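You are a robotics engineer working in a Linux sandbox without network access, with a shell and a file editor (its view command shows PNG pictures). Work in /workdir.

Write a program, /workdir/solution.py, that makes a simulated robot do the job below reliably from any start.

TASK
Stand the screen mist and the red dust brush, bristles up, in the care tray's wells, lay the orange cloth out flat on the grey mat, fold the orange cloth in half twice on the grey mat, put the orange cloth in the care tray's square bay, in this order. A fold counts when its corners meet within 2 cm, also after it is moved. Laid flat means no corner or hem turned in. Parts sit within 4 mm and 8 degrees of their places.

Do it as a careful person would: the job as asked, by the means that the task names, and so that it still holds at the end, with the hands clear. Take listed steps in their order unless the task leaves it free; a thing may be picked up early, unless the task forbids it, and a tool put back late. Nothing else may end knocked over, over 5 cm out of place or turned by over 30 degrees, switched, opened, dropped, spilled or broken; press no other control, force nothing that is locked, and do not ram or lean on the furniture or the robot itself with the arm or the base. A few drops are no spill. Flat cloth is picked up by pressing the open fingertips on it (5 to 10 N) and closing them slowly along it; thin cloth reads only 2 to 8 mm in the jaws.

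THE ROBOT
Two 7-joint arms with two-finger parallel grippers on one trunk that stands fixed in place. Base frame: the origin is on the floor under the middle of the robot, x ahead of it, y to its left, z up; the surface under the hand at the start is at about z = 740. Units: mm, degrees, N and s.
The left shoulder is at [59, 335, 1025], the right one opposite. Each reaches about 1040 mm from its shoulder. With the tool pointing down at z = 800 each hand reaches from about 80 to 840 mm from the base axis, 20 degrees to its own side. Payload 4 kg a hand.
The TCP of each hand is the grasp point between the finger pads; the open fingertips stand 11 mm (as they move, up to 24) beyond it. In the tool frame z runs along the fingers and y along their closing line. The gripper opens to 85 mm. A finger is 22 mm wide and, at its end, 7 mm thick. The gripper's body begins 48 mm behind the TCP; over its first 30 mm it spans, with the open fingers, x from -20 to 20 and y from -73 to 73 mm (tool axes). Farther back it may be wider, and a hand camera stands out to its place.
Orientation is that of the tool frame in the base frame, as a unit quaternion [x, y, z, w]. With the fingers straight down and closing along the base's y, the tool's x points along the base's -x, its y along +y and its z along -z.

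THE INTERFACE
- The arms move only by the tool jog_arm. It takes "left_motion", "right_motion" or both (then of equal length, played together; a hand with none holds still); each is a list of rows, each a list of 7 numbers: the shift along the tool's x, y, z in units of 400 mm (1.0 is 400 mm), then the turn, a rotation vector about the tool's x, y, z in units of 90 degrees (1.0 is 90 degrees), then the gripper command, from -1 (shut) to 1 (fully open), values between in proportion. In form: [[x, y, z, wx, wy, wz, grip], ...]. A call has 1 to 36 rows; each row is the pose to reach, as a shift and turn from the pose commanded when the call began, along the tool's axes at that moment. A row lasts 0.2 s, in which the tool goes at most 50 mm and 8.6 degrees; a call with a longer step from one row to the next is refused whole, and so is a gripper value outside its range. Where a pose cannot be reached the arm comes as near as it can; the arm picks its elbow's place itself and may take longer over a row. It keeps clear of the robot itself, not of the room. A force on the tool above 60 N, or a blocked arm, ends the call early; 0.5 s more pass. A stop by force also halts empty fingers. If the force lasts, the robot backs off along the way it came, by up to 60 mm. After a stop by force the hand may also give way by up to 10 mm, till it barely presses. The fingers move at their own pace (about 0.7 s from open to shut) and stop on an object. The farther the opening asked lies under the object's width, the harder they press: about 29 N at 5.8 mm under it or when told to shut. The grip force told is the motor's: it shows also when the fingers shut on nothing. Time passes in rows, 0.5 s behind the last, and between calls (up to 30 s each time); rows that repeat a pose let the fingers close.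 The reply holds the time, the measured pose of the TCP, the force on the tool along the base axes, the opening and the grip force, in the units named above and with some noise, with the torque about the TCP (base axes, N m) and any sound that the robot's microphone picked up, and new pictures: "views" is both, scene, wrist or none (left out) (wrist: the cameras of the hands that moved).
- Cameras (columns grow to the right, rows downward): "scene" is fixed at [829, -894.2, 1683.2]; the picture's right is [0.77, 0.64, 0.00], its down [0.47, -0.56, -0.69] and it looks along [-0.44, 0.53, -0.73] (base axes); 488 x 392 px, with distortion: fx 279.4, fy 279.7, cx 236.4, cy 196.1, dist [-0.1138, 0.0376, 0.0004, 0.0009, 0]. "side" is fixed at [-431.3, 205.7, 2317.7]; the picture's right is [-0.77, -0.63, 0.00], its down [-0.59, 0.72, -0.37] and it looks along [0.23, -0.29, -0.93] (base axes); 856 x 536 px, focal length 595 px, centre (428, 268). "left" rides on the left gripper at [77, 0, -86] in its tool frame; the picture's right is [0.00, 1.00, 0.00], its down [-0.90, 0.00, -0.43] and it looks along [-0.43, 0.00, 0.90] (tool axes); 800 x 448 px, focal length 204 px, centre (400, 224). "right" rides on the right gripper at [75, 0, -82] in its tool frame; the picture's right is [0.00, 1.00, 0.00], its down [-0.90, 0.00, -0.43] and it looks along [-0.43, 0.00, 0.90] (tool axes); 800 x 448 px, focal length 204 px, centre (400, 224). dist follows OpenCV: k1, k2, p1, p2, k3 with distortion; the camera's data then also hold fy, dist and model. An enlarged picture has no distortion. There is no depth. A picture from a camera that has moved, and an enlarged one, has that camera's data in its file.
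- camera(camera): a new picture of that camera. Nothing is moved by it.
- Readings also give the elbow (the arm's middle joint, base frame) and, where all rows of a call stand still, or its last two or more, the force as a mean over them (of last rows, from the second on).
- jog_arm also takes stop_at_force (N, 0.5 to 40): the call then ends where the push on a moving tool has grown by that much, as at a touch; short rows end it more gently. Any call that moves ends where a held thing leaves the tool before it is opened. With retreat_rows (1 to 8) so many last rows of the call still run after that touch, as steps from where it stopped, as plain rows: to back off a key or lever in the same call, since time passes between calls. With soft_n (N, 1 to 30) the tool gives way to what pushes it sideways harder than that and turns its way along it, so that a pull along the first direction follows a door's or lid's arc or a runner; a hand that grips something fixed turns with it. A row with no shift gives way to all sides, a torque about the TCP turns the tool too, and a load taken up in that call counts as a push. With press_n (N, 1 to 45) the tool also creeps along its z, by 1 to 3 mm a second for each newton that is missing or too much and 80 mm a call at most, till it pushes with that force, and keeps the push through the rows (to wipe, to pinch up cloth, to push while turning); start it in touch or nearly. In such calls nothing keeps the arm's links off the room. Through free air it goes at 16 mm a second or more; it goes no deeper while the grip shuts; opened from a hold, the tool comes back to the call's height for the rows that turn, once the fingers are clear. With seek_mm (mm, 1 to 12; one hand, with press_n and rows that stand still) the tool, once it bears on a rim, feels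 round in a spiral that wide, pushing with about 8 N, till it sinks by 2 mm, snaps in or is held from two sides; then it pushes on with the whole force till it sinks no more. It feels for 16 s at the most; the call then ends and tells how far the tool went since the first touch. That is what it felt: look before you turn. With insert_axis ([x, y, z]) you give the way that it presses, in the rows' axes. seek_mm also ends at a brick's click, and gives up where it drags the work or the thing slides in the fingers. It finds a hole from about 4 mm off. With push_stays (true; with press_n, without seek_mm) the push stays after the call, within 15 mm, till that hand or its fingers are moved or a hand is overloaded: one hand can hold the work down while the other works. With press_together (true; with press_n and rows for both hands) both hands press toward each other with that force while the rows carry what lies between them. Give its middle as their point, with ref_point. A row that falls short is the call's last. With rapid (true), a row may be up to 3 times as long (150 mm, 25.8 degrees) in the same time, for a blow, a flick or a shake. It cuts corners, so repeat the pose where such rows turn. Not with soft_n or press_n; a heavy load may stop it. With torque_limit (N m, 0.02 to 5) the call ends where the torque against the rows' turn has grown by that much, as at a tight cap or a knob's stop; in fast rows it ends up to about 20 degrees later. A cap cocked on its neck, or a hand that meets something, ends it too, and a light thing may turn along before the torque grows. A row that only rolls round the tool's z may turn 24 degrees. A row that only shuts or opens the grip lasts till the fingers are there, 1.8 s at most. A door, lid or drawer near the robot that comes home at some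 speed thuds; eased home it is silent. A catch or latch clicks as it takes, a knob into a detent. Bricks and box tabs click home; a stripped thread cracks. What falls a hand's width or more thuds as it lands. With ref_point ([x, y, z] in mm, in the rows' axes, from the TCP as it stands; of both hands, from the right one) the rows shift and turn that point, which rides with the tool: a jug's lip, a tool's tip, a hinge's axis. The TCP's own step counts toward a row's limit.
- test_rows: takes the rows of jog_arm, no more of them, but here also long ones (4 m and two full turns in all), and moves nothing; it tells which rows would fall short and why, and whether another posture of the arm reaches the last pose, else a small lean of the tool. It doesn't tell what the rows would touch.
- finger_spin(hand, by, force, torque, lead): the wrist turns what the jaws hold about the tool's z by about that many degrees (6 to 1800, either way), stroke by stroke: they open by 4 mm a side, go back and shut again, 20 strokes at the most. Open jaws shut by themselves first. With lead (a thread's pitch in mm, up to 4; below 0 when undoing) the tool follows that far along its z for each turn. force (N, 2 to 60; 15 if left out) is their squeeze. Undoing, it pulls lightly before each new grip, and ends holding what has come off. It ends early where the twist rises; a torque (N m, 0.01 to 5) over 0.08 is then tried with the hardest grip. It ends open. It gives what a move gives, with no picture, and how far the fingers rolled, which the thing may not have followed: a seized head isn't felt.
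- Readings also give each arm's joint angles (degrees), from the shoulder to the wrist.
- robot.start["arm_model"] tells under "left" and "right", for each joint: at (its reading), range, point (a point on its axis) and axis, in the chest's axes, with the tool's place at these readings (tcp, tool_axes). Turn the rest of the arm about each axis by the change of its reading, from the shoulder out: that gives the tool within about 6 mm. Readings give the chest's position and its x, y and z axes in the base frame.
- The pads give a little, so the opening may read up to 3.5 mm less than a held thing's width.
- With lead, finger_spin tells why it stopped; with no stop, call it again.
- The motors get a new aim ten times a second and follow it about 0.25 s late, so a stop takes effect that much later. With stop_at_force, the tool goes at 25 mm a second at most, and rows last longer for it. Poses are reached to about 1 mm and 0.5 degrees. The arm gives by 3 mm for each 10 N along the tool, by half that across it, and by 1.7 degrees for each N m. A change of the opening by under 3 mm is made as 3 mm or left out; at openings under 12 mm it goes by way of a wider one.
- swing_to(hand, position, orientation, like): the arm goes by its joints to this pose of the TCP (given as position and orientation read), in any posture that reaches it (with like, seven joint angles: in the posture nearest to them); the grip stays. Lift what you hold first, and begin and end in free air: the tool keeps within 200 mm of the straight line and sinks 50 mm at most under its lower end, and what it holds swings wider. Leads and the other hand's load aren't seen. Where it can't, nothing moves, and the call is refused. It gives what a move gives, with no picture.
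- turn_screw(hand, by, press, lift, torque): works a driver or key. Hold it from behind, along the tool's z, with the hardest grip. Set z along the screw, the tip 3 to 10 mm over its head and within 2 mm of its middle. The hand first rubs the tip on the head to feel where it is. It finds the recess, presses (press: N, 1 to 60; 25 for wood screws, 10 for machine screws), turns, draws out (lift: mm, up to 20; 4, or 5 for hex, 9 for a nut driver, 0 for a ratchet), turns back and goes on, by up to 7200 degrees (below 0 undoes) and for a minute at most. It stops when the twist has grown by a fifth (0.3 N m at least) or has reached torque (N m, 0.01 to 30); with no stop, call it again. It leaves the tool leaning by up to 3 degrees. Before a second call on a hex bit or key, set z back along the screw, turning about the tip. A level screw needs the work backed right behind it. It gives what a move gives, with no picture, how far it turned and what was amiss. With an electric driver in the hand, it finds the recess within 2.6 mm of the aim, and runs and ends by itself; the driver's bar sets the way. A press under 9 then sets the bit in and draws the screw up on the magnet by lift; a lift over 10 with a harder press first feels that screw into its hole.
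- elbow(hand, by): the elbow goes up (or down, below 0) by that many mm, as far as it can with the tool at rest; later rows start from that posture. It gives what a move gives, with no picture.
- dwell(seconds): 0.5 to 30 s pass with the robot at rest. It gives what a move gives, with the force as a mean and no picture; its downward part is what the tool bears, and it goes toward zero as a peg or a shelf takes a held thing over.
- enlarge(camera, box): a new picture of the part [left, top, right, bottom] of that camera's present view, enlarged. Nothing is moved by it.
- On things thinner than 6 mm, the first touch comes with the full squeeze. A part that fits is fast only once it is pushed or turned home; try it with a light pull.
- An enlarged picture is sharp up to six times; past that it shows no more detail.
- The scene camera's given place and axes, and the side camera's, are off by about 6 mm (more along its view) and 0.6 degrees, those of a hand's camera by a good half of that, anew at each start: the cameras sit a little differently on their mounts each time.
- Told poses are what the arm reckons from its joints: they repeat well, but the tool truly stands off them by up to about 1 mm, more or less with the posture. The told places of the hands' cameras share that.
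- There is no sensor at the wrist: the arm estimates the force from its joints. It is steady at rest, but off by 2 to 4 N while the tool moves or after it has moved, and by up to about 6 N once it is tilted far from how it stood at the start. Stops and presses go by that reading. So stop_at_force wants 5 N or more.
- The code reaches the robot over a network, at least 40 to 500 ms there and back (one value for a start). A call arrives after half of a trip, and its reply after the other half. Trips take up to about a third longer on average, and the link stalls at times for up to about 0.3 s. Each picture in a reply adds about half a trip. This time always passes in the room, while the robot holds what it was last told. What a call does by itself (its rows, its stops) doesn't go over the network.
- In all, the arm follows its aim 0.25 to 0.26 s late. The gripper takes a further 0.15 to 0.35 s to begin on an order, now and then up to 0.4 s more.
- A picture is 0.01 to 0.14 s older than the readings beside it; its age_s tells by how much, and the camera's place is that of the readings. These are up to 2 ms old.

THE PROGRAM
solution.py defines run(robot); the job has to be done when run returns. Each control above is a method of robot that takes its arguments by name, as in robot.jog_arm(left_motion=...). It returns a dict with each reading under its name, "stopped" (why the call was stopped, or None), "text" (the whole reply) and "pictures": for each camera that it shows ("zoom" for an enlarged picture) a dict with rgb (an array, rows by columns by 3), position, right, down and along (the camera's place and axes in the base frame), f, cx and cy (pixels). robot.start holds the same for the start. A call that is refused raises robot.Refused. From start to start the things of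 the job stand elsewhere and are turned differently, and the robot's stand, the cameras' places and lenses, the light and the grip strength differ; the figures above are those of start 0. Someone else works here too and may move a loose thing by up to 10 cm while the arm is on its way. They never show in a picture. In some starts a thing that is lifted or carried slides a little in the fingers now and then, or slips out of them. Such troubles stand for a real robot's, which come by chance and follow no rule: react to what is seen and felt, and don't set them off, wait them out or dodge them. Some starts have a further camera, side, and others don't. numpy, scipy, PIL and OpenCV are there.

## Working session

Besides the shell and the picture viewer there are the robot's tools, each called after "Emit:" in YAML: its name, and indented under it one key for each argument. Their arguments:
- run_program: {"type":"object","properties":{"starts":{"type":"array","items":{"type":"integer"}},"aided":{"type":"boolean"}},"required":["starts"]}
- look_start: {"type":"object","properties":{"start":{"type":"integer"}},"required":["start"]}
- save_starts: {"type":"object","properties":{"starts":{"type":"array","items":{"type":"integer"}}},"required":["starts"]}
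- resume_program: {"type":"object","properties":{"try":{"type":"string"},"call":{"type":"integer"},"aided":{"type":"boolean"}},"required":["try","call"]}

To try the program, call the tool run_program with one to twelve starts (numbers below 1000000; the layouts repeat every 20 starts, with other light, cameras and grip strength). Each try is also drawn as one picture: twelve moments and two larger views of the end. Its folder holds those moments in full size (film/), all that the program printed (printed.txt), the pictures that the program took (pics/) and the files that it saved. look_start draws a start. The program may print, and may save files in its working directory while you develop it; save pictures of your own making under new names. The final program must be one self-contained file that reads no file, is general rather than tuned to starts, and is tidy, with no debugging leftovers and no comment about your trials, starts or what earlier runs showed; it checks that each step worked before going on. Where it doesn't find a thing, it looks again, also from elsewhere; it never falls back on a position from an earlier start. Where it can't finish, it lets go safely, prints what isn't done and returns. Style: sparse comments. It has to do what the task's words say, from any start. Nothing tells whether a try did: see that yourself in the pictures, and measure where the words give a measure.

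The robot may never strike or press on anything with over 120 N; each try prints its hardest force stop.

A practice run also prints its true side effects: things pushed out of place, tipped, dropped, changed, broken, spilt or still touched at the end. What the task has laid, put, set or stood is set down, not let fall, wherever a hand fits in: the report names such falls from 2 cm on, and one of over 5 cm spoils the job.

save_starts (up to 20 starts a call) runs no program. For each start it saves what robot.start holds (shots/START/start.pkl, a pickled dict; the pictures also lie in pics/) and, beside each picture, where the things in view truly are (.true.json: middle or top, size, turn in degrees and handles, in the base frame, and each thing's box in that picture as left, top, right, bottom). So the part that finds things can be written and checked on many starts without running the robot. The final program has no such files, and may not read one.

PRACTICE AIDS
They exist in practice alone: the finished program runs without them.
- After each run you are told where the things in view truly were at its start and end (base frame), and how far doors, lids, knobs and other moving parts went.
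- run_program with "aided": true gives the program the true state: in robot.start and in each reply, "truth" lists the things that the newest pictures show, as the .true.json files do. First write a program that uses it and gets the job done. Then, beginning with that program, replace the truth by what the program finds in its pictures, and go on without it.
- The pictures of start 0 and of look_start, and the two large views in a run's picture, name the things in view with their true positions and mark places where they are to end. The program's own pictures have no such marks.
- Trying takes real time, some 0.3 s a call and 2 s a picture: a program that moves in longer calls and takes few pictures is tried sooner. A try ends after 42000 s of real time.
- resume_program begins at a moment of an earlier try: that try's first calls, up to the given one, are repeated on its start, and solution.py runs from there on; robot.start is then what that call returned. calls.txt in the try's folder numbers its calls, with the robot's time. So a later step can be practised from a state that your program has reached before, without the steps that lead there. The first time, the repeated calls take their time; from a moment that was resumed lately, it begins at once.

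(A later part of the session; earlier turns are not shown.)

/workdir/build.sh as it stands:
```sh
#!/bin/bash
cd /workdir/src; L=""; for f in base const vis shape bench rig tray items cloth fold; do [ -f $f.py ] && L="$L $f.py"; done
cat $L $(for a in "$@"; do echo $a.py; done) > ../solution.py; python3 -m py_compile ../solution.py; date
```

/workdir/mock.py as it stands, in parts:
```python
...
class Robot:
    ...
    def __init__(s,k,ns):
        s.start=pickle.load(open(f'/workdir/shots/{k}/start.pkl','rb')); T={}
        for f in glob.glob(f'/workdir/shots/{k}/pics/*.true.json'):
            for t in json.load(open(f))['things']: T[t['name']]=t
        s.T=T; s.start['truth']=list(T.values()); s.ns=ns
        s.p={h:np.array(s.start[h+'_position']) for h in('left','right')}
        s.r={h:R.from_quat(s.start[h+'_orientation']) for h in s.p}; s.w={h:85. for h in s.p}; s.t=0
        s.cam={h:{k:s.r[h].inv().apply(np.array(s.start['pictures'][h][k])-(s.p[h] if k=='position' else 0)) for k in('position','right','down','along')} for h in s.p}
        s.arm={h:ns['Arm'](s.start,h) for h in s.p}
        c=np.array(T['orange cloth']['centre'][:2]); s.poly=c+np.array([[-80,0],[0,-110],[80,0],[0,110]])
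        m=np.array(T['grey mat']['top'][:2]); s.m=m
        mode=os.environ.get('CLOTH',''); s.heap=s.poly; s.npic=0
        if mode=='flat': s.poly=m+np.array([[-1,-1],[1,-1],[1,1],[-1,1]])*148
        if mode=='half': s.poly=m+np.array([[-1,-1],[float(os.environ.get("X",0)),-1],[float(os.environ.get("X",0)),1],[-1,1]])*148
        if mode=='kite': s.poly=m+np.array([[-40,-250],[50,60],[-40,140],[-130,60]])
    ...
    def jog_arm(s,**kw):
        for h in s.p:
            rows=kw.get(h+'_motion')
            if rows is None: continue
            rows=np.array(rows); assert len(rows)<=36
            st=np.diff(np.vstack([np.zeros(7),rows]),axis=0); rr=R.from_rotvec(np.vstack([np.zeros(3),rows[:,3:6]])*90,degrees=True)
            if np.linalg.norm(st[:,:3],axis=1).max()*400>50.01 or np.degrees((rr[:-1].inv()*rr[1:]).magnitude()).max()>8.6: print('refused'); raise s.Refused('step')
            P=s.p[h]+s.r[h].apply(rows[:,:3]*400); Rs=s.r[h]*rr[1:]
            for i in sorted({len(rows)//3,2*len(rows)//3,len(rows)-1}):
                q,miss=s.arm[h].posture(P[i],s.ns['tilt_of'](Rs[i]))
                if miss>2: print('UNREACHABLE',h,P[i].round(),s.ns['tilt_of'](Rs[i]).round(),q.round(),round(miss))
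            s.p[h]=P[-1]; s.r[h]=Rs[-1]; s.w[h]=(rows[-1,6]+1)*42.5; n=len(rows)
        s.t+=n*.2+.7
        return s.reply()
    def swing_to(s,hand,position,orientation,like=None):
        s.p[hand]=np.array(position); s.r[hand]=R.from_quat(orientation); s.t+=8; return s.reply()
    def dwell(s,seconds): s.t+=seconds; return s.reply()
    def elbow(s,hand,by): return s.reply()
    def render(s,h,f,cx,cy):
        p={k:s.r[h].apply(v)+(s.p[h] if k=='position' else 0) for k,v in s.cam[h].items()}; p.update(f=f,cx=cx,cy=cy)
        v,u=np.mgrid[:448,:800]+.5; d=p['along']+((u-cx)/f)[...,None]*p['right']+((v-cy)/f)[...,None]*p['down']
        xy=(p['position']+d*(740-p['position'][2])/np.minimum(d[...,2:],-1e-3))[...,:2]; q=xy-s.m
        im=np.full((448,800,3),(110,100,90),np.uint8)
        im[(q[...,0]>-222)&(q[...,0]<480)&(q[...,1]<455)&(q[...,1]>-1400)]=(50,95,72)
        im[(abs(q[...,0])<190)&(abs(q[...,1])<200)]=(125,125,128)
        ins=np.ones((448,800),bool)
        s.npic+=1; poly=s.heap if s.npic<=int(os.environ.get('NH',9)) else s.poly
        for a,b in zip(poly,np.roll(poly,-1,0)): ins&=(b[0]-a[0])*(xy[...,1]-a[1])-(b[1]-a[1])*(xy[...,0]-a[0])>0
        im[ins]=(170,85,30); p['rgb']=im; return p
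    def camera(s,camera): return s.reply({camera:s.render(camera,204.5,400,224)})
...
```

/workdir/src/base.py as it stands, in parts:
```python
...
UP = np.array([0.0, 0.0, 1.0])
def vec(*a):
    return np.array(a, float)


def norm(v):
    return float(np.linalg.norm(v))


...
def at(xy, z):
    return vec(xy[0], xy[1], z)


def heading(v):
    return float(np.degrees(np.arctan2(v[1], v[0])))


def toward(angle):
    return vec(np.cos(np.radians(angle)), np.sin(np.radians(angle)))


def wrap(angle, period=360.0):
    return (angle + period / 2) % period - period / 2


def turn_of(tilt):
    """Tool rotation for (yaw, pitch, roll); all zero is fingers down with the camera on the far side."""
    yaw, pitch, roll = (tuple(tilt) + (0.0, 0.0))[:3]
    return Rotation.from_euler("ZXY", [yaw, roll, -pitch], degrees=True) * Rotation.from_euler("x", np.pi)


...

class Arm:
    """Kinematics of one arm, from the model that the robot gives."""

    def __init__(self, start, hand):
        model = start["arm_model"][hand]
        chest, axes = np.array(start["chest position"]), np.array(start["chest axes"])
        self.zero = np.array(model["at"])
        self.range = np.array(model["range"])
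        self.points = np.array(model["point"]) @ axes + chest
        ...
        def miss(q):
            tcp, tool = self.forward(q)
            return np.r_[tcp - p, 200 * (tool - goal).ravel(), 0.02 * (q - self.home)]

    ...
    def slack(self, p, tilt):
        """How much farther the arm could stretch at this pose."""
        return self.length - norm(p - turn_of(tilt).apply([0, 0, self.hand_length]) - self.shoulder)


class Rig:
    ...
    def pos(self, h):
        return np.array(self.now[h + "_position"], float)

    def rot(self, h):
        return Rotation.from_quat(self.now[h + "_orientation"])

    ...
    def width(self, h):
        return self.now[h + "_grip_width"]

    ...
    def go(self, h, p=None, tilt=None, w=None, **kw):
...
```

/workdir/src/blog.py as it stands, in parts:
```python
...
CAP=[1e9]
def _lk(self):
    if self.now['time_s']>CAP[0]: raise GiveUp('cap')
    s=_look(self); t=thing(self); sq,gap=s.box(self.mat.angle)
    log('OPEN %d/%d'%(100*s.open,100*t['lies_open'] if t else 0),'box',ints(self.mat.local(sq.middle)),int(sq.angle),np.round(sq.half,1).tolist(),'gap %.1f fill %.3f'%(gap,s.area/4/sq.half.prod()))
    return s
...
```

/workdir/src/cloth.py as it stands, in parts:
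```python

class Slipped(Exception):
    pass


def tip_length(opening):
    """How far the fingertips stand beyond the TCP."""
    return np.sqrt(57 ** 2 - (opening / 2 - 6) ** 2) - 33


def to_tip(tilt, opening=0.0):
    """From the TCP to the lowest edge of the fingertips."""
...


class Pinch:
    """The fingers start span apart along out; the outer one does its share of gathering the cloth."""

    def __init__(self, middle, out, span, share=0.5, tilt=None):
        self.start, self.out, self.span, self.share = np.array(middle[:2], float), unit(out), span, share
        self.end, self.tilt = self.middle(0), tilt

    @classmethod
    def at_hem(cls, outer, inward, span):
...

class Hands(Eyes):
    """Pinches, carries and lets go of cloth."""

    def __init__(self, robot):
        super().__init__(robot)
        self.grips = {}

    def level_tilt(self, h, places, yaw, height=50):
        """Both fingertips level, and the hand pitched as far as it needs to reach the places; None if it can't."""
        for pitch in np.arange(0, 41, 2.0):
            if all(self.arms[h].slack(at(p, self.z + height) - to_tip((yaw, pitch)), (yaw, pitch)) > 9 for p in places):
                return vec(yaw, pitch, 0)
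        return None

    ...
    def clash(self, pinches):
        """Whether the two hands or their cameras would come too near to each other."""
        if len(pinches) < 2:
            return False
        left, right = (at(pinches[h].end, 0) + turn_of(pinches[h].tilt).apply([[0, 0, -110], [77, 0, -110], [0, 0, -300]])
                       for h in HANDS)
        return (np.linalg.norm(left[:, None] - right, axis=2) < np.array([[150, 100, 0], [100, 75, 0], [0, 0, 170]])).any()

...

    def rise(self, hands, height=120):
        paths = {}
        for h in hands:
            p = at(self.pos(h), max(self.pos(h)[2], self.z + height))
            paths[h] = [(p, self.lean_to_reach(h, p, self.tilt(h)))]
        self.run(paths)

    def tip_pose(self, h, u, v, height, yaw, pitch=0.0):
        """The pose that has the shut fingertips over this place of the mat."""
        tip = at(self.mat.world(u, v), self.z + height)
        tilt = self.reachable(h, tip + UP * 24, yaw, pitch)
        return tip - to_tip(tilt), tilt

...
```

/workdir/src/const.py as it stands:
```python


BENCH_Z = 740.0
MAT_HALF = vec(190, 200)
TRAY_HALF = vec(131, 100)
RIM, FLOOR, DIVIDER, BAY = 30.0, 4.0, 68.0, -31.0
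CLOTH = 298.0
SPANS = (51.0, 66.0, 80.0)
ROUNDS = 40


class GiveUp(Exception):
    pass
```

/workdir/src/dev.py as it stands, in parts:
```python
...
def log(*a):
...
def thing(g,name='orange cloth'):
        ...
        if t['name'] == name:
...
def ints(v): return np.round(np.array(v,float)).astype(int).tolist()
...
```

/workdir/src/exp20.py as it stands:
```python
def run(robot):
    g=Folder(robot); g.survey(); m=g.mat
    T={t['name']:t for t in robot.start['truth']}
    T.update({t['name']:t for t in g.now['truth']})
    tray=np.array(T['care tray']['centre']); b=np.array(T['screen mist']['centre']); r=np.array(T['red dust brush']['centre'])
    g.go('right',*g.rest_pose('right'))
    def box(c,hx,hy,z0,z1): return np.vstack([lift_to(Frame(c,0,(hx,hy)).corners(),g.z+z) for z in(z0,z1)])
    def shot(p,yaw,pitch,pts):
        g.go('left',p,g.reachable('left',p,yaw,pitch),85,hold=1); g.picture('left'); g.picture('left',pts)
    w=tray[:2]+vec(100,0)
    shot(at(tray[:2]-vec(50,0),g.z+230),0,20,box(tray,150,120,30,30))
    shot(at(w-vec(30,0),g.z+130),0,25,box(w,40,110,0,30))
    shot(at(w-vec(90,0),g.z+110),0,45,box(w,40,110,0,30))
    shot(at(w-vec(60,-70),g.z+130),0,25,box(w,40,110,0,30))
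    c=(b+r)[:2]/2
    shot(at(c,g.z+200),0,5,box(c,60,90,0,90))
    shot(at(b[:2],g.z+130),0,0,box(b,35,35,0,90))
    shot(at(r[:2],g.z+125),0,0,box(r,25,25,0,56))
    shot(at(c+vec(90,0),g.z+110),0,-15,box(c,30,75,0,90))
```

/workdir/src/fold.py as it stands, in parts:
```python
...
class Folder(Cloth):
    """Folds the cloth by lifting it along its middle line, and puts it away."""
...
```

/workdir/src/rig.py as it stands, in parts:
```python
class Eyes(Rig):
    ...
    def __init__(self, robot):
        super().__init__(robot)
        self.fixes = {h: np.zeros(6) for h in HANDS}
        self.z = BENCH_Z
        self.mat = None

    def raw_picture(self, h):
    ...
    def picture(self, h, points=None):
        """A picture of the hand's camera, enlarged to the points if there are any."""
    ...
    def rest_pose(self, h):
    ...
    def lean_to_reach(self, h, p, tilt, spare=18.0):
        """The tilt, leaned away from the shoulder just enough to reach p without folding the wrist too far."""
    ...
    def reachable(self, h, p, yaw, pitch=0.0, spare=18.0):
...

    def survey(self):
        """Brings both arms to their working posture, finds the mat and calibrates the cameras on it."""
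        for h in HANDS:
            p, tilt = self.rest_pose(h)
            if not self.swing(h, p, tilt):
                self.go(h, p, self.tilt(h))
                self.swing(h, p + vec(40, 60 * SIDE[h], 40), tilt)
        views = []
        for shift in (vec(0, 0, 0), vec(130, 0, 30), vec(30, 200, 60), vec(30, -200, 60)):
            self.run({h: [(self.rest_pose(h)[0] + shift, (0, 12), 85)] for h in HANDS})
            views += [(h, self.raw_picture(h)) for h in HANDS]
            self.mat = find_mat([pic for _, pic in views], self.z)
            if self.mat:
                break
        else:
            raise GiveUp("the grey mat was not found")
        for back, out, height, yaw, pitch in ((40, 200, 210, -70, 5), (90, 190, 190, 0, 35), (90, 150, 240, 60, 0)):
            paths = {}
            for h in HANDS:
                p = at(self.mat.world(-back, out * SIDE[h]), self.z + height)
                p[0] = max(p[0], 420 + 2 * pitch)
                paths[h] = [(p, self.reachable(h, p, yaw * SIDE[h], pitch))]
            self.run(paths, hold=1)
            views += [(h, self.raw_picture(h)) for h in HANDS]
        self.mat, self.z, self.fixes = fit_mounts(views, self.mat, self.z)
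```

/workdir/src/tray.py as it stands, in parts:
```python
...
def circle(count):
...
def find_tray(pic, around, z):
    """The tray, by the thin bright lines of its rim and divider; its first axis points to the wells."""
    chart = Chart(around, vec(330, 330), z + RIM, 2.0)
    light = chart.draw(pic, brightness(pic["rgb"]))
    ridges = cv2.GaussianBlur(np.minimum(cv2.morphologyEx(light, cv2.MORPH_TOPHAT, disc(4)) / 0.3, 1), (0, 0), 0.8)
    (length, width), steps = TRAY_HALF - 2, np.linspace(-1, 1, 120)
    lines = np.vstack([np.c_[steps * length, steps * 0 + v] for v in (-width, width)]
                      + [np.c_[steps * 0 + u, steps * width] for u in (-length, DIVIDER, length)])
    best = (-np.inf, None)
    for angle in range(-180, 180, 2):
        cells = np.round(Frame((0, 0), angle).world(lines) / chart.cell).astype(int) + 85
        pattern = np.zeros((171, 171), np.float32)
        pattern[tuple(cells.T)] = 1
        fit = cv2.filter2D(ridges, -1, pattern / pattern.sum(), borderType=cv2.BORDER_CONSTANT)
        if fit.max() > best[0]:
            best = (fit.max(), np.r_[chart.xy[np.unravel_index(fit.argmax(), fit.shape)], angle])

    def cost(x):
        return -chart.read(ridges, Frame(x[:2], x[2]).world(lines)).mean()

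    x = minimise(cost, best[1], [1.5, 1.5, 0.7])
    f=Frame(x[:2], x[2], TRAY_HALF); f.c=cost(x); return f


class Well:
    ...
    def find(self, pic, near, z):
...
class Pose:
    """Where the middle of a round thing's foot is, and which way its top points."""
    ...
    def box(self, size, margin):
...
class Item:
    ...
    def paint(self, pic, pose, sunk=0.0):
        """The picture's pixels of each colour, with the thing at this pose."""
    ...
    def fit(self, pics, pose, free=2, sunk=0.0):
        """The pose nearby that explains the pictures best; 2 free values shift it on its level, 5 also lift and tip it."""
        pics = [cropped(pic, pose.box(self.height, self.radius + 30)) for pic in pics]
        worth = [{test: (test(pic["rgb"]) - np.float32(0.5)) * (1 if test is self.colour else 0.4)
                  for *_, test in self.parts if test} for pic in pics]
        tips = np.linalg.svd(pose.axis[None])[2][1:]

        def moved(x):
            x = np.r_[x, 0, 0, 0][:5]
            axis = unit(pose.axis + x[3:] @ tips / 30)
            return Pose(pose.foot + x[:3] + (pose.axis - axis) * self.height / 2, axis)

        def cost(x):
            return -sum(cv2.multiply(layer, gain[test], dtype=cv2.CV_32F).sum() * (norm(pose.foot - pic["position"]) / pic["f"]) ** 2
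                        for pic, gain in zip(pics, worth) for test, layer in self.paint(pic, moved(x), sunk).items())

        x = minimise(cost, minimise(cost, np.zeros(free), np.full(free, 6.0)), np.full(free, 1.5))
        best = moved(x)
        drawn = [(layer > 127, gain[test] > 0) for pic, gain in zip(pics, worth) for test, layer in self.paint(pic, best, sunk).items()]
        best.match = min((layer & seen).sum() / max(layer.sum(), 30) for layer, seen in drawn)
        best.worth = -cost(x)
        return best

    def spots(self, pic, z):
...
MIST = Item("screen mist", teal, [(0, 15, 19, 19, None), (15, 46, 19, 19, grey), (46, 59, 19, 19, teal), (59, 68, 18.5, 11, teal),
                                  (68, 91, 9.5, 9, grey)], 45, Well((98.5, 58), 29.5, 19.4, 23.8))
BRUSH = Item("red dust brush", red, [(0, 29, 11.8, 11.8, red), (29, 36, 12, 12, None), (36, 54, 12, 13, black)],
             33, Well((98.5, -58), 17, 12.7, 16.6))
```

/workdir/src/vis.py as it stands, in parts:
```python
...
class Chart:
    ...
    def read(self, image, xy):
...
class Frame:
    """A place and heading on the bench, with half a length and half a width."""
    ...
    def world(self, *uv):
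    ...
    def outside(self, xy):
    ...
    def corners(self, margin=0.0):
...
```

```bash
cd /workdir && python3 - <<'E'
s=open('src/tray.py').read()
s=s.replace("f=Frame(x[:2], x[2], TRAY_HALF); f.c=cost(x); return f","return Frame(x[:2], x[2], TRAY_HALF) if cost(x) < -0.42 else None")
s=s.replace('''        drawn = [(layer > 127, gain[test] > 0) for pic, gain in zip(pics, worth) for test, layer in self.paint(pic, best, sunk).items()]
        best.match = min((layer & seen).sum() / max(layer.sum(), 30) for layer, seen in drawn)
        best.worth = -cost(x)
        return best
''','''        best.match = 1.0
        for pic, gain in zip(pics, worth):
            layers = self.paint(pic, best, sunk)
            drawn, seen = layers[self.colour] > 127, gain[self.colour] > 0
            found = sum(((layer > 127) & (gain[test] > 0)).sum() for test, layer in layers.items())
            best.match = min(best.match, found / max(sum((layer > 127).sum() for layer in layers.values()), 30),
                             1.3 * (drawn & seen).sum() / max(seen.sum(), drawn.sum(), 10))
        return best
''')
open('src/tray.py','w').write(s)
c=open('src/cloth.py').read()
a=c.index('def tip_length'); b=c.index('class Pinch')
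helpers=c[a:b]; c=c[:a]+c[b:]
a=c.index('    def level_tilt'); b=c.index('    def aim')
lt=c[a:b]; c=c[:a]+c[b:]
a=c.index('    def rise('); b=c.index('    def tip_pose')
rise=c[a:b]; c=c[:a]+c[b:]
c=c.replace('class Hands(Eyes)','class Hands(Placer)')
open('src/cloth.py','w').write(c)
r=open('src/rig.py').read()
r=r.replace('    def survey(self)',lt+rise+'    def survey(self)').replace("        self.mat = None\n","        self.mat = self.tray = None\n")
open('src/rig.py','w').write(r)
b=open('src/base.py').read()
b=b.replace('class Arm:',helpers+'class Arm:')
open('src/base.py','w').write(b)
E
cat > src/items.py <<'E'


class Placer(Eyes):
    """Stands the round things in their wells, with the left hand."""

    def overview(self, turn):
        """A picture of the bench to the mat's left; each turn has another viewpoint."""
        u, v, height = ((-60, 310, 240), (-10, 200, 290), (-110, 400, 290), (20, 330, 330), (-60, 20, 300))[turn % 5]
        p = at(self.mat.world(u, v), self.z + height)
        self.rise(["left"], 150)
        self.go("left", p, self.reachable("left", p, self.mat.angle, 15), 85, hold=1)
        return self.picture("left")

    def see_tray(self):
        for turn in range(4):
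            pic = self.overview(turn)
            tray = find_tray(pic, self.mat.world(20, 290), self.z)
            if tray:
                self.tray = tray
                return pic
        raise GiveUp("the care tray was not found")

    def floor(self, xy):
        return self.z + FLOOR * (self.tray.outside(xy) < 0)

    def close_up(self, item, xy, tilt, opening, aside=0.0):
        """A picture from just over the place, a little to the camera's side of it."""
        p = at(xy[:2] + toward(tilt[0]) * 25 + toward(tilt[0] + 90) * aside, self.z + 130)
        self.go("left", p, self.lean_to_reach("left", p, tilt, spare=5), opening, hold=1)
        return self.picture("left", Pose(at(xy, self.z)).box(item.height, item.radius + 45))

    def any_pose(self, item, xy):
        """The pose of a thing that doesn't stand upright, from two sides."""
        pics = [self.close_up(item, xy, (0, 12), 85, aside) for aside in (-55, 55)]
        axes = [at(way, 0) for way in circle(8)]
        seeds = [item.fit(pics, Pose(at(xy, self.floor(xy) + item.radius) - axis * item.grip * 0.7, axis)) for axis in axes]
        seeds = sorted(seeds, key=lambda pose: -pose.match)[:3] + [Pose(at(xy, self.floor(xy) + 10))]
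        return max((item.fit(pics, pose, 5) for pose in seeds), key=lambda pose: pose.match)

    def locate(self, item, pic):
        for turn in range(1, 6):
            spots = item.spots(pic, self.z)
            poses = [item.fit([pic], Pose(at(xy, self.floor(xy)))) for xy in spots]
            best = max(poses, key=lambda pose: pose.match, default=None)
            if best and best.match > 0.5 and self.tray.outside(best.foot) > 0:
                return best
            for xy in spots[:2]:
                pose = self.any_pose(item, xy)
                if pose.match > 0.5:
                    return pose if pose.lean > 6 else Pose(pose.foot)
            pic = self.overview(turn)
        raise GiveUp(f"the {item.name} was not found")

    def place_pitch(self, item):
        tilt = self.level_tilt("left", [self.tray.world(item.well.place + vec(15, 0))], 0, 90)
        if tilt is None:
            raise GiveUp("the wells are out of reach")
        return max(tilt[1], 8.0)

    def grasp_pose(self, item, pose, others):
        """Where the hand takes the thing, with the open fingers clear of the others and of the tray."""
        pitch = max(self.place_pitch(item), pose.lean - 25) - pose.lean
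        spot = pose.foot + pose.axis * item.grip
        options = []
        for yaw in (wrap(heading(pose.axis) + 45) - 45,) if pose.lean else (0, 30, -30, 60, -60, 90, -90):
            tilt = vec(yaw, pitch, 0)
            p = spot + turn_of(tilt).apply([0, 0, 10 - tip_length(2 * item.radius)])
            p[2] += max(0.0, self.floor(spot) + 3 - (p + to_tip(tilt, 2 * item.radius))[2])
            fingers = Frame(spot, yaw, (13, item.radius + 16))
            room = [fingers.outside(xy) - 14 for xy in others]
            if spot[2] - 14 < self.z + RIM:
                room.append(np.abs(self.tray.outside(fingers.corners())).min())
            options.append((min(room + [14]) - abs(yaw) / 30 - 99 * (self.arms["left"].slack(p + UP * 30, tilt) < 3), p, tilt))
        return max(options, key=lambda option: option[0])[1:]

    def pick(self, item, pose, others):
        """Takes the thing; tells where its foot is in the tool's axes, None after a miss."""
        opening = 2 * item.radius + 18
        p, tilt = self.grasp_pose(item, pose, others)
        for _ in range(3 * (pose.lean == 0)):
            seen = item.fit([self.close_up(item, pose.foot, tilt, opening)], pose)
            moved, pose = norm(seen.foot - pose.foot), seen
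            if pose.match < 0.5:
                return None
            p, tilt = self.grasp_pose(item, pose, others)
            if moved < 10:
                break
        over = at(p, max(p[2] + 50, self.z + item.height + 32))
        self.go("left", over, tilt, opening)
        if not self.go("left", p, tilt, step=5, stop_at_force=9):
            return None
        seen = item.fit([self.picture("left", pose.box(item.height, item.radius + 15))], pose)
        log('AT GRIP', (seen.foot - pose.foot).round(1), round(seen.match, 2))
        if seen.match < 0.35 or norm(seen.foot - pose.foot) > 6:
            return None
        self.go("left", w=2 * item.radius - 8, hold=3)
        if not self.has(item):
            self.go("left", w=opening + 10, hold=2)
            return None
        return self.rot("left").inv().apply(pose.foot - self.pos("left")) * vec(1, 0, 1)

    def has(self, item):
        return abs(self.width("left") - 2 * item.radius + 1) < 5.5

    def bring(self, item, hold, foot, tilt, **kw):
        """Moves the foot of the held thing; tells whether it got there."""
        arrived = self.go("left", foot - turn_of(tilt).apply(hold), tilt, **kw)
        if not self.has(item):
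            raise Slipped
        return arrived

    def lower(self, item, hold, foot, tilt):
        """Lets the held thing down until it bears; tells by how much it stays over the place."""
        self.bring(item, hold, foot - UP * 7, tilt, step=2.5, stop_at_force=7)
        return self.above(hold, foot)

    def above(self, hold, foot):
        return (self.pos("left") + self.rot("left").apply(hold) - foot)[2]

    def release(self, item):
        self.go("left", w=2 * item.radius + 16, hold=2)
        self.go("left", self.pos("left") + UP * (item.height - item.grip + 30), step=20)

    def stand_on_mat(self, item, hold, tilt):
        """Stands the held thing upright on the mat, to take it anew from there."""
        foot = at(self.mat.world(np.clip(600 - self.mat.middle[0], -120, 80), 120), self.z)
        self.bring(item, hold, foot + UP * 48, tilt, step=30)
        self.bring(item, hold, foot + UP * 14, tilt, step=15)
        self.lower(item, hold, foot, tilt)
        self.release(item)

    def insert(self, item, hold, tilt, height):
        """Carries the thing low over the tray, finds its well and lets it down in it; tells where that is, else None."""
        well, near = item.well, self.tray.world(item.well.place)
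        self.bring(item, hold, at(near - toward(tilt[0]) * 55, self.z + height), tilt, step=30, hold=1)
        middle = well.find(self.picture("left", Pose(at(near, self.z + well.height)).box(0, 48)), near, self.z)
        if middle is None:
            return None
        seat = at(middle, self.z + FLOOR)
        self.bring(item, hold, at(middle, self.z + RIM + 14), tilt, step=25)
        self.bring(item, hold, at(middle, self.z + well.height + 8), tilt, step=8, hold=1)
        short = self.lower(item, hold, seat, tilt)
        log('SHORT', round(short, 1))
        if short > 4:
            self.go("left", hold=2, press_n=12, seek_mm=6, insert_axis=self.rot("left").inv().apply(-UP).tolist())
            log('SOUGHT', round(self.above(hold, seat), 1))
            if self.above(hold, seat) > 8.5:
                self.bring(item, hold, at(middle, self.z + RIM + 18), tilt, step=15)
                return None
        self.release(item)
        return middle

    def seated(self, item, near):
        """Whether the thing stands on the floor of its well."""
        pic = self.close_up(item, near, (0, 10), 85)
        pose = item.fit([pic], Pose(at(near, self.z + FLOOR)), sunk=item.well.height - FLOOR)
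        log('SEATED', (pose.foot[:2] - near).round(1), round(pose.match, 2))
        return pose.match > 0.5 and norm(pose.foot[:2] - near) < 4

    def stand_in_well(self, item, others):
        for _ in range(6):
            pic = self.see_tray()
            pose = self.locate(item, pic)
            log('LOCATED', pose.foot.round(1), round(pose.lean), round(pose.match, 2))
            well = self.tray.world(item.well.place)
            if norm(pose.foot[:2] - well) < 7 and pose.lean < 6 and pose.foot[2] < self.z + FLOOR + 5:
                return
            near = [other.fit([pic], Pose(at(xy, self.z))).foot[:2] for other in others for xy in other.spots(pic, self.z)[:1]]
            hold = self.pick(item, pose, near)
            if hold is None:
                continue
            tilt = vec(0, self.tilt("left")[1] + pose.lean, 0)
            lane = Frame((pose.foot[:2] + well) / 2, heading(well - pose.foot[:2]), (norm(well - pose.foot[:2]) / 2, 0))
            height = 70 if pose.lean > 30 or any(lane.outside(xy) < 42 for xy in near) else 44
            try:
                self.go("left", self.pos("left") + UP * (self.z + height - min(pose.foot[2], self.z + 30)), step=15)
                if not self.has(item):
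                    raise Slipped
                middle = self.insert(item, hold, tilt, height) if pose.lean < 20 else None
                if middle is None:
                    self.stand_on_mat(item, hold, tilt)
                elif self.seated(item, middle):
                    return
            except Slipped:
                self.go("left", w=2 * item.radius + 16, hold=2)
        raise GiveUp(f"the {item.name} is not in its well")
E
python3 - <<'E'
c=open('/workdir/src/cloth.py').read()
c=c.replace('''class Slipped(Exception):
    pass


''','',1)
open('/workdir/src/cloth.py','w').write(c)
open('/workdir/src/const.py','a').write('''

class Slipped(Exception):
    pass
''')
d=open('/workdir/src/dev.py').read()
d=d.replace('''    t=thing(self)
    if t and (name''','''    t=thing(self,WHAT[0])
    if t and 'own_corners' not in t: s+=f" I{ints(t['centre'])} t{t['tilt']}"
    elif t and (name''').replace("_N=[0]","_N=[0]; WHAT=['orange cloth']")
open('/workdir/src/dev.py','w').write(d)
E
cat > src/exp21.py <<'E'

def run(robot):
    g=Folder(robot); g.survey()
    g.go('right',*g.rest_pose('right'))
    try:
        WHAT[0]=MIST.name; g.stand_in_well(MIST,[BRUSH]); log('MIST DONE')
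        WHAT[0]=BRUSH.name; g.stand_in_well(BRUSH,[MIST]); log('BRUSH DONE')
    except GiveUp as e: log('GIVEUP',e)
    g.see_tray()
E
sed -i 's/if self.now\[.time_s.\]>CAP\[0\]: raise/if self.now["time_s"]>CAP[0]: raise/' src/blog.py
cat >> src/blog.py <<'E'
_see=Placer.see_tray
def _st(self):
    if self.now['time_s']>CAP[0]: raise GiveUp('cap')
    r=_see(self); log('TRAY',self.tray.middle.round(1),round(self.tray.angle,1)); return r
Placer.see_tray=_st
E
sed -i 's/g.survey()$/g.survey(); CAP[0]=170/; s/^    g.see_tray()/    g.overview(0)/' src/exp21.py
./build.sh dev blog exp21 guard; python3 tmp/m3.py 2>&1 | grep -E '^   (red|scr)' | cut -c1-110 | head -24
```

```text
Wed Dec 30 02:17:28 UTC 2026
   screen 017 [([-10.0, 1.0], [-2.0, 1.3], np.float64(0.8))] 0.17
   screen 029 [([-4.0, 3.0], [-0.7, 1.3], np.float64(0.83))] 0.14
   screen 030 [([-3.0, 4.0], [-0.1, 0.7], np.float64(0.92))] 0.28
   screen 033 [([-6.0, -1.0], [-0.2, 0.9], np.float64(0.9))] 0.42
   screen 039 [([-26.0, 5.0], [-1.5, 0.4], np.float64(0.78)), ([33.0, -12.0], [115.7, -78.1], np.float64(0.0))
   red du 017 [([10.0, 7.0], [-3.6, 1.4], np.float64(0.83))] 0.15
   red du 029 [([7.0, 10.0], [-0.8, 0.6], np.float64(0.79))] 0.15
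   red du 030 [([8.0, 9.0], [-0.7, 0.9], np.float64(0.93))] 0.23
   red du 036 [([11.0, 1.0], [-0.7, 1.2], np.float64(0.94))] 0.53
   red du 039 [([11.0, 5.0], [-2.5, 0.6], np.float64(0.87))] 0.25
   screen 017 [([-8.0, -0.0], [-2.1, 1.5], np.float64(0.74))] 0.16
   screen 029 [([-0.0, 0.0], [-0.1, 1.4], np.float64(0.77))] 0.16
   screen 030 [([-1.0, 0.0], [0.3, 1.1], np.float64(0.86))] 0.32
   screen 033 [([-4.0, -2.0], [0.1, 1.0], np.float64(0.87)), ([-26.0, 17.0], [-35.8, 4.5], np.float64(0.01))] 
   screen 039 [([-31.0, 4.0], [-0.7, 1.4], np.float64(0.91)), ([32.0, -3.0], [-0.8, 1.4], np.float64(0.91)), (
   red du 017 [([11.0, 3.0], [-1.4, 1.0], np.float64(0.7))] 0.14
   red du 029 [([11.0, 6.0], [1.1, 0.3], np.float64(0.54))] 0.14
   red du 030 [([11.0, 5.0], [0.6, 0.6], np.float64(0.9))] 0.21
   red du 036 [([12.0, 1.0], [0.3, 0.9], np.float64(0.94))] 0.51
   red du 039 [([13.0, 3.0], [-1.4, 0.6], np.float64(0.86))] 0.26
   screen 017 [([-8.0, -0.0], [-0.2, 0.2], np.float64(0.8))] 0.14
   screen 029 [([-1.0, -0.0], [0.8, -0.4], np.float64(0.81))] 0.15
   screen 030 [([-1.0, 0.0], [1.5, -0.7], np.float64(0.91))] 0.29
   screen 033 [([-4.0, -2.0], [1.5, -0.7], np.float64(0.89))] 0.45
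```

Emit:
run_program:
  starts: [22,23,34,30,32,41]
  aided: true

```text
start 22: the program ran to its end; ended at 52 s after 25 calls; force stops 0; side effects: screen mist is still touched; picture: runs/051_start22/film.png
truly, at the start (base frame, mm): screen mist middle [349.0, 353.0, 785.0], turned 64.0 degrees; red dust brush middle [340.0, 220.0, 768.0], turned -126.0 degrees; orange cloth middle [447.0, -240.0, 758.0], its own corners [[448.0, -248.0, 741.0], [458.0, -343.0, 741.0], [440.0, -263.0, 787.0], [493.0, -160.0, 741.0]], 26% lying open; grey mat top [518.0, 5.0, 740.0], turned -90.0 degrees; care tray's square bay top [507.0, 315.0, 744.0], turned -90.0 degrees; care tray middle [538.0, 315.0, 755.0], turned -90.0 degrees
truly, at the end (base frame, mm): screen mist middle [348.0, 355.0, 829.0], turned 64.0 degrees; red dust brush middle [340.0, 220.0, 768.0], turned -126.0 degrees; orange cloth middle [447.0, -240.0, 758.0], its own corners [[448.0, -248.0, 741.0], [458.0, -343.0, 741.0], [440.0, -263.0, 787.0], [493.0, -160.0, 741.0]], 26% lying open; grey mat top [518.0, 5.0, 740.0], turned -90.0 degrees; care tray's square bay top [507.0, 315.0, 744.0], turned -90.0 degrees; care tray middle [538.0, 315.0, 755.0], turned -90.0 degrees; white charging lead middle [617.0, -360.0, 742.0]; small flat plug middle [716.0, -334.0, 744.0], turned -90.0 degrees; black charging lead middle [618.0, -484.0, 742.0]; wide plug middle [717.0, -386.0, 744.0], turned -90.0 degrees

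start 23: the program ran to its end; ended at 47 s after 25 calls; force stops 0; side effects: screen mist is still touched; picture: runs/051_start23/film.png
truly, at the start (base frame, mm): screen mist middle [472.0, 238.0, 785.0], turned -90.0 degrees; red dust brush middle [448.0, 188.0, 768.0], turned 5.0 degrees; orange cloth middle [508.0, -368.0, 767.0], its own corners [[520.0, -378.0, 741.0], [492.0, -467.0, 741.0], [503.0, -344.0, 788.0], [572.0, -273.0, 741.0]], 22% lying open; grey mat top [618.0, -95.0, 740.0], turned -90.0 degrees; care tray's square bay top [607.0, 215.0, 744.0], turned -90.0 degrees; care tray middle [638.0, 215.0, 755.0], turned -90.0 degrees; white charging lead middle [717.0, -460.0, 742.0]
truly, at the end (base frame, mm): screen mist middle [471.0, 238.0, 830.0], turned -91.0 degrees; red dust brush middle [448.0, 188.0, 768.0], turned 5.0 degrees; orange cloth middle [508.0, -368.0, 767.0], its own corners [[520.0, -378.0, 741.0], [492.0, -467.0, 741.0], [503.0, -344.0, 788.0], [572.0, -273.0, 741.0]], 22% lying open; grey mat top [618.0, -95.0, 740.0], turned -90.0 degrees; care tray's square bay top [607.0, 215.0, 744.0], turned -90.0 degrees; care tray middle [638.0, 215.0, 755.0], turned -90.0 degrees

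start 34: the program ran to its end; ended at 53 s after 25 calls; force stops 0; side effects: screen mist is still touched; picture: runs/051_start34/film.png
truly, at the start (base frame, mm): screen mist middle [552.0, 349.0, 785.0], turned 26.0 degrees; red dust brush middle [557.0, 263.0, 768.0], turned 119.0 degrees; orange cloth middle [627.0, -288.0, 766.0], its own corners [[625.0, -288.0, 741.0], [608.0, -380.0, 741.0], [676.0, -292.0, 782.0], [683.0, -174.0, 741.0]], 22% lying open; grey mat top [718.0, 5.0, 740.0], turned -90.0 degrees; care tray's square bay top [707.0, 315.0, 744.0], turned -90.0 degrees; care tray middle [738.0, 315.0, 755.0], turned -90.0 degrees
truly, at the end (base frame, mm): screen mist middle [552.0, 349.0, 830.0], turned 26.0 degrees; red dust brush middle [557.0, 263.0, 768.0], turned 119.0 degrees; orange cloth middle [627.0, -288.0, 766.0], its own corners [[625.0, -288.0, 741.0], [608.0, -380.0, 741.0], [676.0, -292.0, 782.0], [683.0, -174.0, 741.0]], 22% lying open; grey mat top [718.0, 5.0, 740.0], turned -90.0 degrees; care tray's square bay top [707.0, 315.0, 744.0], turned -90.0 degrees; care tray middle [738.0, 315.0, 755.0], turned -90.0 degrees

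start 30: the program ran to its end; ended at 52 s after 25 calls; force stops 0; side effects: screen mist is still touched; picture: runs/051_start30/film.png
truly, at the start (base frame, mm): screen mist middle [450.0, 443.0, 785.0], turned -98.0 degrees; red dust brush middle [473.0, 342.0, 768.0], turned -94.0 degrees; orange cloth middle [500.0, -145.0, 760.0], its own corners [[501.0, -141.0, 741.0], [475.0, -230.0, 741.0], [453.0, -176.0, 778.0], [569.0, -111.0, 743.0]], 24% lying open; grey mat top [618.0, 105.0, 740.0], turned -90.0 degrees; care tray's square bay top [607.0, 415.0, 744.0], turned -90.0 degrees; care tray middle [638.0, 415.0, 755.0], turned -90.0 degrees
truly, at the end (base frame, mm): screen mist middle [450.0, 442.0, 830.0], turned -98.0 degrees; red dust brush middle [473.0, 342.0, 768.0], turned -94.0 degrees; orange cloth middle [500.0, -145.0, 760.0], its own corners [[501.0, -141.0, 741.0], [475.0, -230.0, 741.0], [453.0, -176.0, 778.0], [569.0, -111.0, 743.0]], 24% lying open; grey mat top [618.0, 105.0, 740.0], turned -90.0 degrees; care tray's square bay top [607.0, 415.0, 744.0], turned -90.0 degrees; care tray middle [638.0, 415.0, 755.0], turned -90.0 degrees; white charging lead middle [717.0, -260.0, 742.0]; black charging lead middle [717.0, -384.0, 742.0]

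start 32: the program ran to its end; ended at 52 s after 25 calls; force stops 0; side effects: screen mist is still touched; picture: runs/051_start32/film.png
truly, at the start (base frame, mm): screen mist middle [416.0, 326.0, 785.0], turned -89.0 degrees; red dust brush middle [416.0, 279.0, 768.0], turned -179.0 degrees; orange cloth middle [482.0, -245.0, 763.0], its own corners [[487.0, -262.0, 741.0], [497.0, -355.0, 741.0], [460.0, -214.0, 783.0], [496.0, -135.0, 741.0]], 23% lying open; grey mat top [568.0, 5.0, 740.0], turned -90.0 degrees; care tray's square bay top [557.0, 315.0, 744.0], turned -90.0 degrees; care tray middle [588.0, 315.0, 755.0], turned -90.0 degrees; white charging lead middle [667.0, -360.0, 742.0]; small flat plug middle [766.0, -334.0, 744.0], turned -90.0 degrees
truly, at the end (base frame, mm): screen mist middle [415.0, 326.0, 829.0], turned -89.0 degrees; red dust brush middle [416.0, 279.0, 768.0], turned -179.0 degrees; orange cloth middle [482.0, -245.0, 763.0], its own corners [[487.0, -262.0, 741.0], [497.0, -355.0, 741.0], [460.0, -214.0, 783.0], [496.0, -135.0, 741.0]], 23% lying open; grey mat top [568.0, 5.0, 740.0], turned -90.0 degrees; care tray's square bay top [557.0, 315.0, 744.0], turned -90.0 degrees; care tray middle [588.0, 315.0, 755.0], turned -90.0 degrees; white charging lead middle [667.0, -360.0, 742.0]; black charging lead middle [668.0, -484.0, 742.0]

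start 41: the program ran to its end; ended at 48 s after 25 calls; force stops 0; side effects: screen mist is still touched; picture: runs/051_start41/film.png
truly, at the start (base frame, mm): screen mist middle [346.0, 287.0, 785.0], turned -65.0 degrees; red dust brush middle [365.0, 223.0, 768.0], turned 102.0 degrees; orange cloth middle [401.0, -264.0, 764.0], its own corners [[405.0, -269.0, 740.0], [388.0, -363.0, 741.0], [408.0, -234.0, 778.0], [436.0, -171.0, 741.0]], 23% lying open; grey mat top [518.0, 5.0, 740.0], turned -90.0 degrees; care tray's square bay top [507.0, 315.0, 744.0], turned -90.0 degrees; care tray middle [538.0, 315.0, 755.0], turned -90.0 degrees; white charging lead middle [617.0, -360.0, 742.0]
truly, at the end (base frame, mm): screen mist middle [347.0, 287.0, 829.0], turned -65.0 degrees; red dust brush middle [365.0, 223.0, 768.0], turned 102.0 degrees; orange cloth middle [401.0, -264.0, 764.0], its own corners [[405.0, -269.0, 740.0], [388.0, -363.0, 741.0], [408.0, -234.0, 778.0], [436.0, -171.0, 741.0]], 23% lying open; grey mat top [518.0, 5.0, 740.0], turned -90.0 degrees; care tray's square bay top [507.0, 315.0, 744.0], turned -90.0 degrees; care tray middle [538.0, 315.0, 755.0], turned -90.0 degrees; white charging lead middle [617.0, -360.0, 742.0]; small flat plug middle [716.0, -334.0, 744.0], turned -90.0 degrees; black charging lead middle [617.0, -484.0, 742.0]; wide plug middle [717.0, -386.0, 744.0], turned -90.0 degrees
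```

```bash
cd /workdir && tail -n +17 runs/051_start22/log.txt | cut -c1-170
```

```text
#17 38.4s/106 jog_ overview<see_tray | l [458,315,979] [0,15,0] w85.3 F[1,-1,0] I[349,353,785] t0
#18 Nones/108 came overview<see_tray I[349,353,785] t0
TRAY [536.9 317.3] -0.0
LOCATED [347.1 355.3 739.2] 0 0.8
#19 42.5s/119 jog_ close_up<pick | l [372,356,869] [0,8,0] w56.5 F[0,1,0] I[349,353,785] t0
#20 Nones/121 enla close_up<pick I[349,353,785] t0
#21 43.9s/123 jog_ pick<stand_in_well | l [347,354,863] [0,8,0] w56.5 F[0,0,1] I[349,353,785] t0
#22 47.5s/132 jog_ pick<stand_in_well | l [346,355,796] [0,8,0] w56.5 F[0,0,2] I[349,353,785] t0
#23 Nones/134 enla pick<stand_in_well I[349,353,785] t0
AT GRIP [ 0.3 -0.2  0. ] 0.93
#24 50.2s/141 jog_ pick<stand_in_well | l [346,354,796] [0,8,0] w37.1 F[1,0,1] I[349,355,786] t1
#25 51.6s/146 jog_ stand_in_well | l [346,355,840] [0,8,0] w37.1 F[-1,0,0] I[348,355,829] t1
CRASH Traceback (most recent call last):
  File "solution.py", line 1531, in run
    try: _run(robot)
         ~~~~^^^^^^^
  File "solution.py", line 1524, in run
    WHAT[0]=MIST.name; g.stand_in_well(MIST,[BRUSH]); log('MIST DONE')
                       ~~~~~~~~~~~~~~~^^^^^^^^^^^^^^
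  File "solution.py", line 938, in stand_in_well
    middle = self.insert(item, hold, tilt, height) if pose.lean < 20 else None
             ~~~~~~~~~~~^^^^^^^^^^^^^^^^^^^^^^^^^^
  File "solution.py", line 894, in insert
    self.bring(item, hold, at(near - toward(tilt[0]) * 55, self.z + height), tilt, step=30, hold=1)
    ~~~~~~~~~~^^^^^^^^^^^^^^^^^^^^^^^^^^^^^^^^^^^^^^^^^^^^^^^^^^^^^^^^^^^^^^^^^^^^^^^^^^^^^^^^^^^^^
TypeError: Placer.bring() got multiple values for argument 'hold'
```

```bash
cd /workdir && python3 - <<'E'
s=open('src/items.py').read()
s=s.replace('''"""Takes the thing; tells where its foot is in the tool's axes, None after a miss."""''','''"""Takes the thing and notes where its foot is in the tool's axes; tells whether the hand has it."""''')
a=s.index('    def pick('); b=s.index('    def has(')
s=s[:a]+s[a:b].replace('return None','return False').replace('''        return self.rot("left").inv().apply(pose.foot - self.pos("left")) * vec(1, 0, 1)
''','''        self.foot_in_hand = self.rot("left").inv().apply(pose.foot - self.pos("left")) * vec(1, 0, 1)
        return True
''')+s[b:]
s=s.replace('item, hold, ','item, ').replace('apply(hold)','apply(self.foot_in_hand)').replace('above(self, hold, foot)','above(self, foot)').replace('above(hold, ','above(')
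s=s.replace('''            hold = self.pick(item, pose, near)
            if hold is None:
''','''            if not self.pick(item, pose, near):
''')
s=s.replace('''    def overview(''','''    foot_in_hand = None

    def overview(''')
open('src/items.py','w').write(s)
m=open('mock.py').read()
m=m.replace("        im[ins]=(170,85,30); p['rgb']=im; return p","""        im[ins]=(170,85,30); p['rgb']=im; ns=s.ns; T=np.array(s.T['care tray']['centre'][:2]); Fr=ns['Frame']
        def pl(pts,z): return (ns['project'](p,ns['lift_to'](pts,z)).clip(-3000,3000)*16-8).astype(np.int32)
        if p['position'][2]>800 and (np.r_[T,770]-p['position'])@p['along']>60:
            cv2.fillConvexPoly(im,pl(Fr(T,0,(131,100)).corners(),770),(120,120,118),16,4)
            for hf,c in(((131,100),0),((69.5,100),0)):
                for a,b in(((-131,-100),(131,-97)),((-131,97),(131,100)),((-131,-100),(-128,100)),((128,-100),(131,100)),((66.5,-100),(69.5,100))):
                    cv2.fillConvexPoly(im,pl(T+np.array([a,(b[0],a[1]),b,(a[0],b[1])]),770),(215,215,215),16,4)
            for it in(ns['MIST'],ns['BRUSH']):
                for r,c in((it.well.outer,215),(it.well.inner,80)): cv2.fillConvexPoly(im,pl(T+it.well.place+ns['circle'](40)*r,740+it.well.height),(c,c,c),16,4)
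        for it in(ns['MIST'],ns['BRUSH']):
            ft=s.foot[it.name]
            if (ft-p['position'])@p['along']<60: continue
            for t,l in it.paint(p,ns['Pose'](ft),(it.well.height-4)*(abs(ft[2]-744)<2)).items(): im[l>127]={'teal':(30,100,105),'grey':(190,190,190),'red':(90,30,25),'black':(38,38,38)}[t.__name__]
        return p""")
m=m.replace("        mode=os.environ","        s.foot={n:np.r_[T[n]['centre'][:2],740.] for n in('screen mist','red dust brush')}; s.held=None\n        mode=os.environ")
m=m.replace("            s.p[h]=P[-1]; s.r[h]=Rs[-1]; s.w[h]=(rows[-1,6]+1)*42.5; n=len(rows)","""            s.p[h]=P[-1]; s.r[h]=Rs[-1]; s.w[h]=(rows[-1,6]+1)*42.5; n=len(rows)
            if h=='left':
                for nm,wd in(('screen mist',38),('red dust brush',24)):
                    if s.held is None and s.w[h]<wd and np.linalg.norm(s.p[h]-s.foot[nm]-(0,0,50))<22: s.held=(nm,wd,s.r[h].inv().apply(s.foot[nm]-s.p[h]))
                if s.held and s.w[h]>s.held[1]+1: s.held=None
                if s.held:
                    s.w[h]=s.held[1]-1; ft=s.p[h]+s.r[h].apply(s.held[2]); s.p[h][2]+=max(0,744-ft[2])*(ft[0]>s.m[0]); s.foot[s.held[0]]=s.p[h]+s.r[h].apply(s.held[2])""")
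open('mock.py','w').write(m)
E
./build.sh dev blog exp21 guard; python3 mock.py 14 12; grep -v '^#' tmp/mock/log.txt
```

```text
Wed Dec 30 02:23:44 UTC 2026
start 14
sim time 78
start 12
sim time 79
TRAY [588. 315.] 0.0
LOCATED [416.  325.7 740.7] 0 0.94
AT GRIP [0. 0. 0.] 0.98
SHORT 0.0
SEATED [0. 0.] 0.98
MIST DONE
TRAY [588. 315.] 0.0
LOCATED [416.2 279.  740.7] 0 0.93
AT GRIP [0. 0. 0.] 0.99
SHORT 0.0
SEATED [0.1 0. ] 0.99
BRUSH DONE
```

```bash
cd /workdir && cat runs/04[3-9]_*/log.txt runs/04[0-2]_*/log.txt | grep STOP | sed -E 's/^#[0-9]+ [^ ]+ jog_ ([^ ]+) .*STOP (.*)$/\1 \2/' | cut -c1-110 | sort | uniq -c | sort -rn | head -20; cat runs/043_*/log.txt | grep 'STOP' | grep -v stretch | cut -c1-150 | head -20; cat story.py
```

```text
      4 stretch<lay_away stopped in row 4 (left hand): the force on the tool changed by as much
      4 stretch<lay_away stopped in row 22 (left hand): the force on the tool changed by as muc
      4 stretch<lay_away stopped in row 15 (left hand): the force on the tool changed by as muc
      3 stretch<lay_away stopped in row 6 (right hand): the force on the tool changed by as muc
      3 stretch<lay_away stopped in row 5 (left hand): the force on the tool changed by as much
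      2 stretch<lay_flat stopped in row 5 (right hand): the force on the tool changed by as muc
      2 stretch<lay_flat stopped in row 5 (left hand): the force on the tool changed by as much
      2 stretch<lay_flat stopped in row 4 (left hand): the force on the tool changed by as much
      2 stretch<lay_away stopped in row 5 (right hand): the force on the tool changed by as muc
      2 stretch<lay_away stopped in row 4 (right hand): the force on the tool changed by as muc
      2 stretch<lay_away stopped in row 21 (left hand): the force on the tool changed by as muc
      2 stretch<lay_away stopped in row 15 (right hand): the force on the tool changed by as mu
      2 stretch<lay_away stopped in row 12 (left hand): the force on the tool changed by as muc
      2 stretch<lay_away stopped in row 10 (left hand): the force on the tool changed by as muc
      1 stretch<lay_flat stopped in row 9 (left hand): the force on the tool changed by as much
      1 stretch<lay_flat stopped in row 8 (right hand): the force on the tool changed by as muc
      1 stretch<lay_flat stopped in row 7 (right hand): the force on the tool changed by as muc
      1 stretch<lay_flat stopped in row 6 (right hand): the force on the tool changed by as muc
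      1 stretch<lay_flat stopped in row 6 (left hand): the force on the tool changed by as much
      1 stretch<lay_flat stopped in row 4 (right hand): the force on the tool changed by as muc
#114 227.5s/1522 jog_ pinch<fold_once | l [651,-16,765] [-3,0,0] w26.4 F[-1,1,1] T-0.10 r-0.1 | r [374,-2,765] [-3,0,0] w24.8 F[1,0,2] T-0.09 r-0.0 C[
#35 73.9s/372 jog_ pinch<pinch_end | r [523,-262,771] [58,0,-1] w0.0 F[0,1,3] T0.06 r-0.8 C[[558,-241,740],[577,-293,741],[539,-203,786],[517,-138,748
#75 168.0s/1322 jog_ carry<trail | r [577,-179,770] [57,0,0] w0.0 F[0,2,1] C[[554,-140,754],[584,62,743],[578,91,741],[562,62,752]] 0.35 STOP stopped 
#42 86.4s/312 jog_ pinch<pinch_end | r [543,188,776] [13,4,0] w0.0 F[0,1,1] C[[509,144,744],[537,120,741],[545,224,749],[506,130,746]] 0.26 STOP stopp
#45 91.8s/613 jog_ pinch<turn_out | l [754,195,780] [61,0,0] w0.0 F[-1,-3,2] | r [586,-1,778] [33,0,0] w2.0 F[1,-1,0] C[[570,-12,752],[717,-118,741],[
import sys,re,glob
run=sys.argv[1]
for d in sorted(glob.glob(f'runs/{run}_start*'),key=lambda f:int(f.split('start')[1])):
    if len(sys.argv)>2 and d.split('start')[1] not in sys.argv[2:]: continue
    out=[];pend=[];n=0
    for l in open(d+'/log.txt'):
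        l=l.strip()
        m=re.match(r'#(\d+)',l)
        if m: n=m[1]
        if l.startswith('VAR'): out.append(l)
        elif l.startswith('PINCH'): w=l.split(); pend.append(w[1][0]+str(int(float(l.split('span')[1].split()[0]))))
        elif l.startswith('>> pinch'): out.append('/'.join(pend)+('+' if 'True' in l else '-')+f'@{n}'); pend=[]
        elif l.startswith('>>'):
            w=l.split()
            if w[1] in('trail','lay_away','recover','smooth'): out.append(w[1].upper())
            elif w[1]=='stretch': out.append('<'+w[2]+'>')
            elif w[-1]!='None': out.append(f'[{w[1]} {w[-1][0] if len(w)>2 else ""}]')
        elif '!!' in l: out.append('!'+n+'('+re.sub(r'.*\(row \d+: ','',l.split('!!')[1])[:22]+')')
        elif 'STOP' in l and 'held thing' not in l and 'stretch' not in l: out.append('STOP'+n)
        elif not m and re.match('[A-Z]{4}',l): out.append(l.split(' box')[0].replace('OPEN ','o')[:60])
    print(d.split('start')[1]+':',' '.join(out))
```

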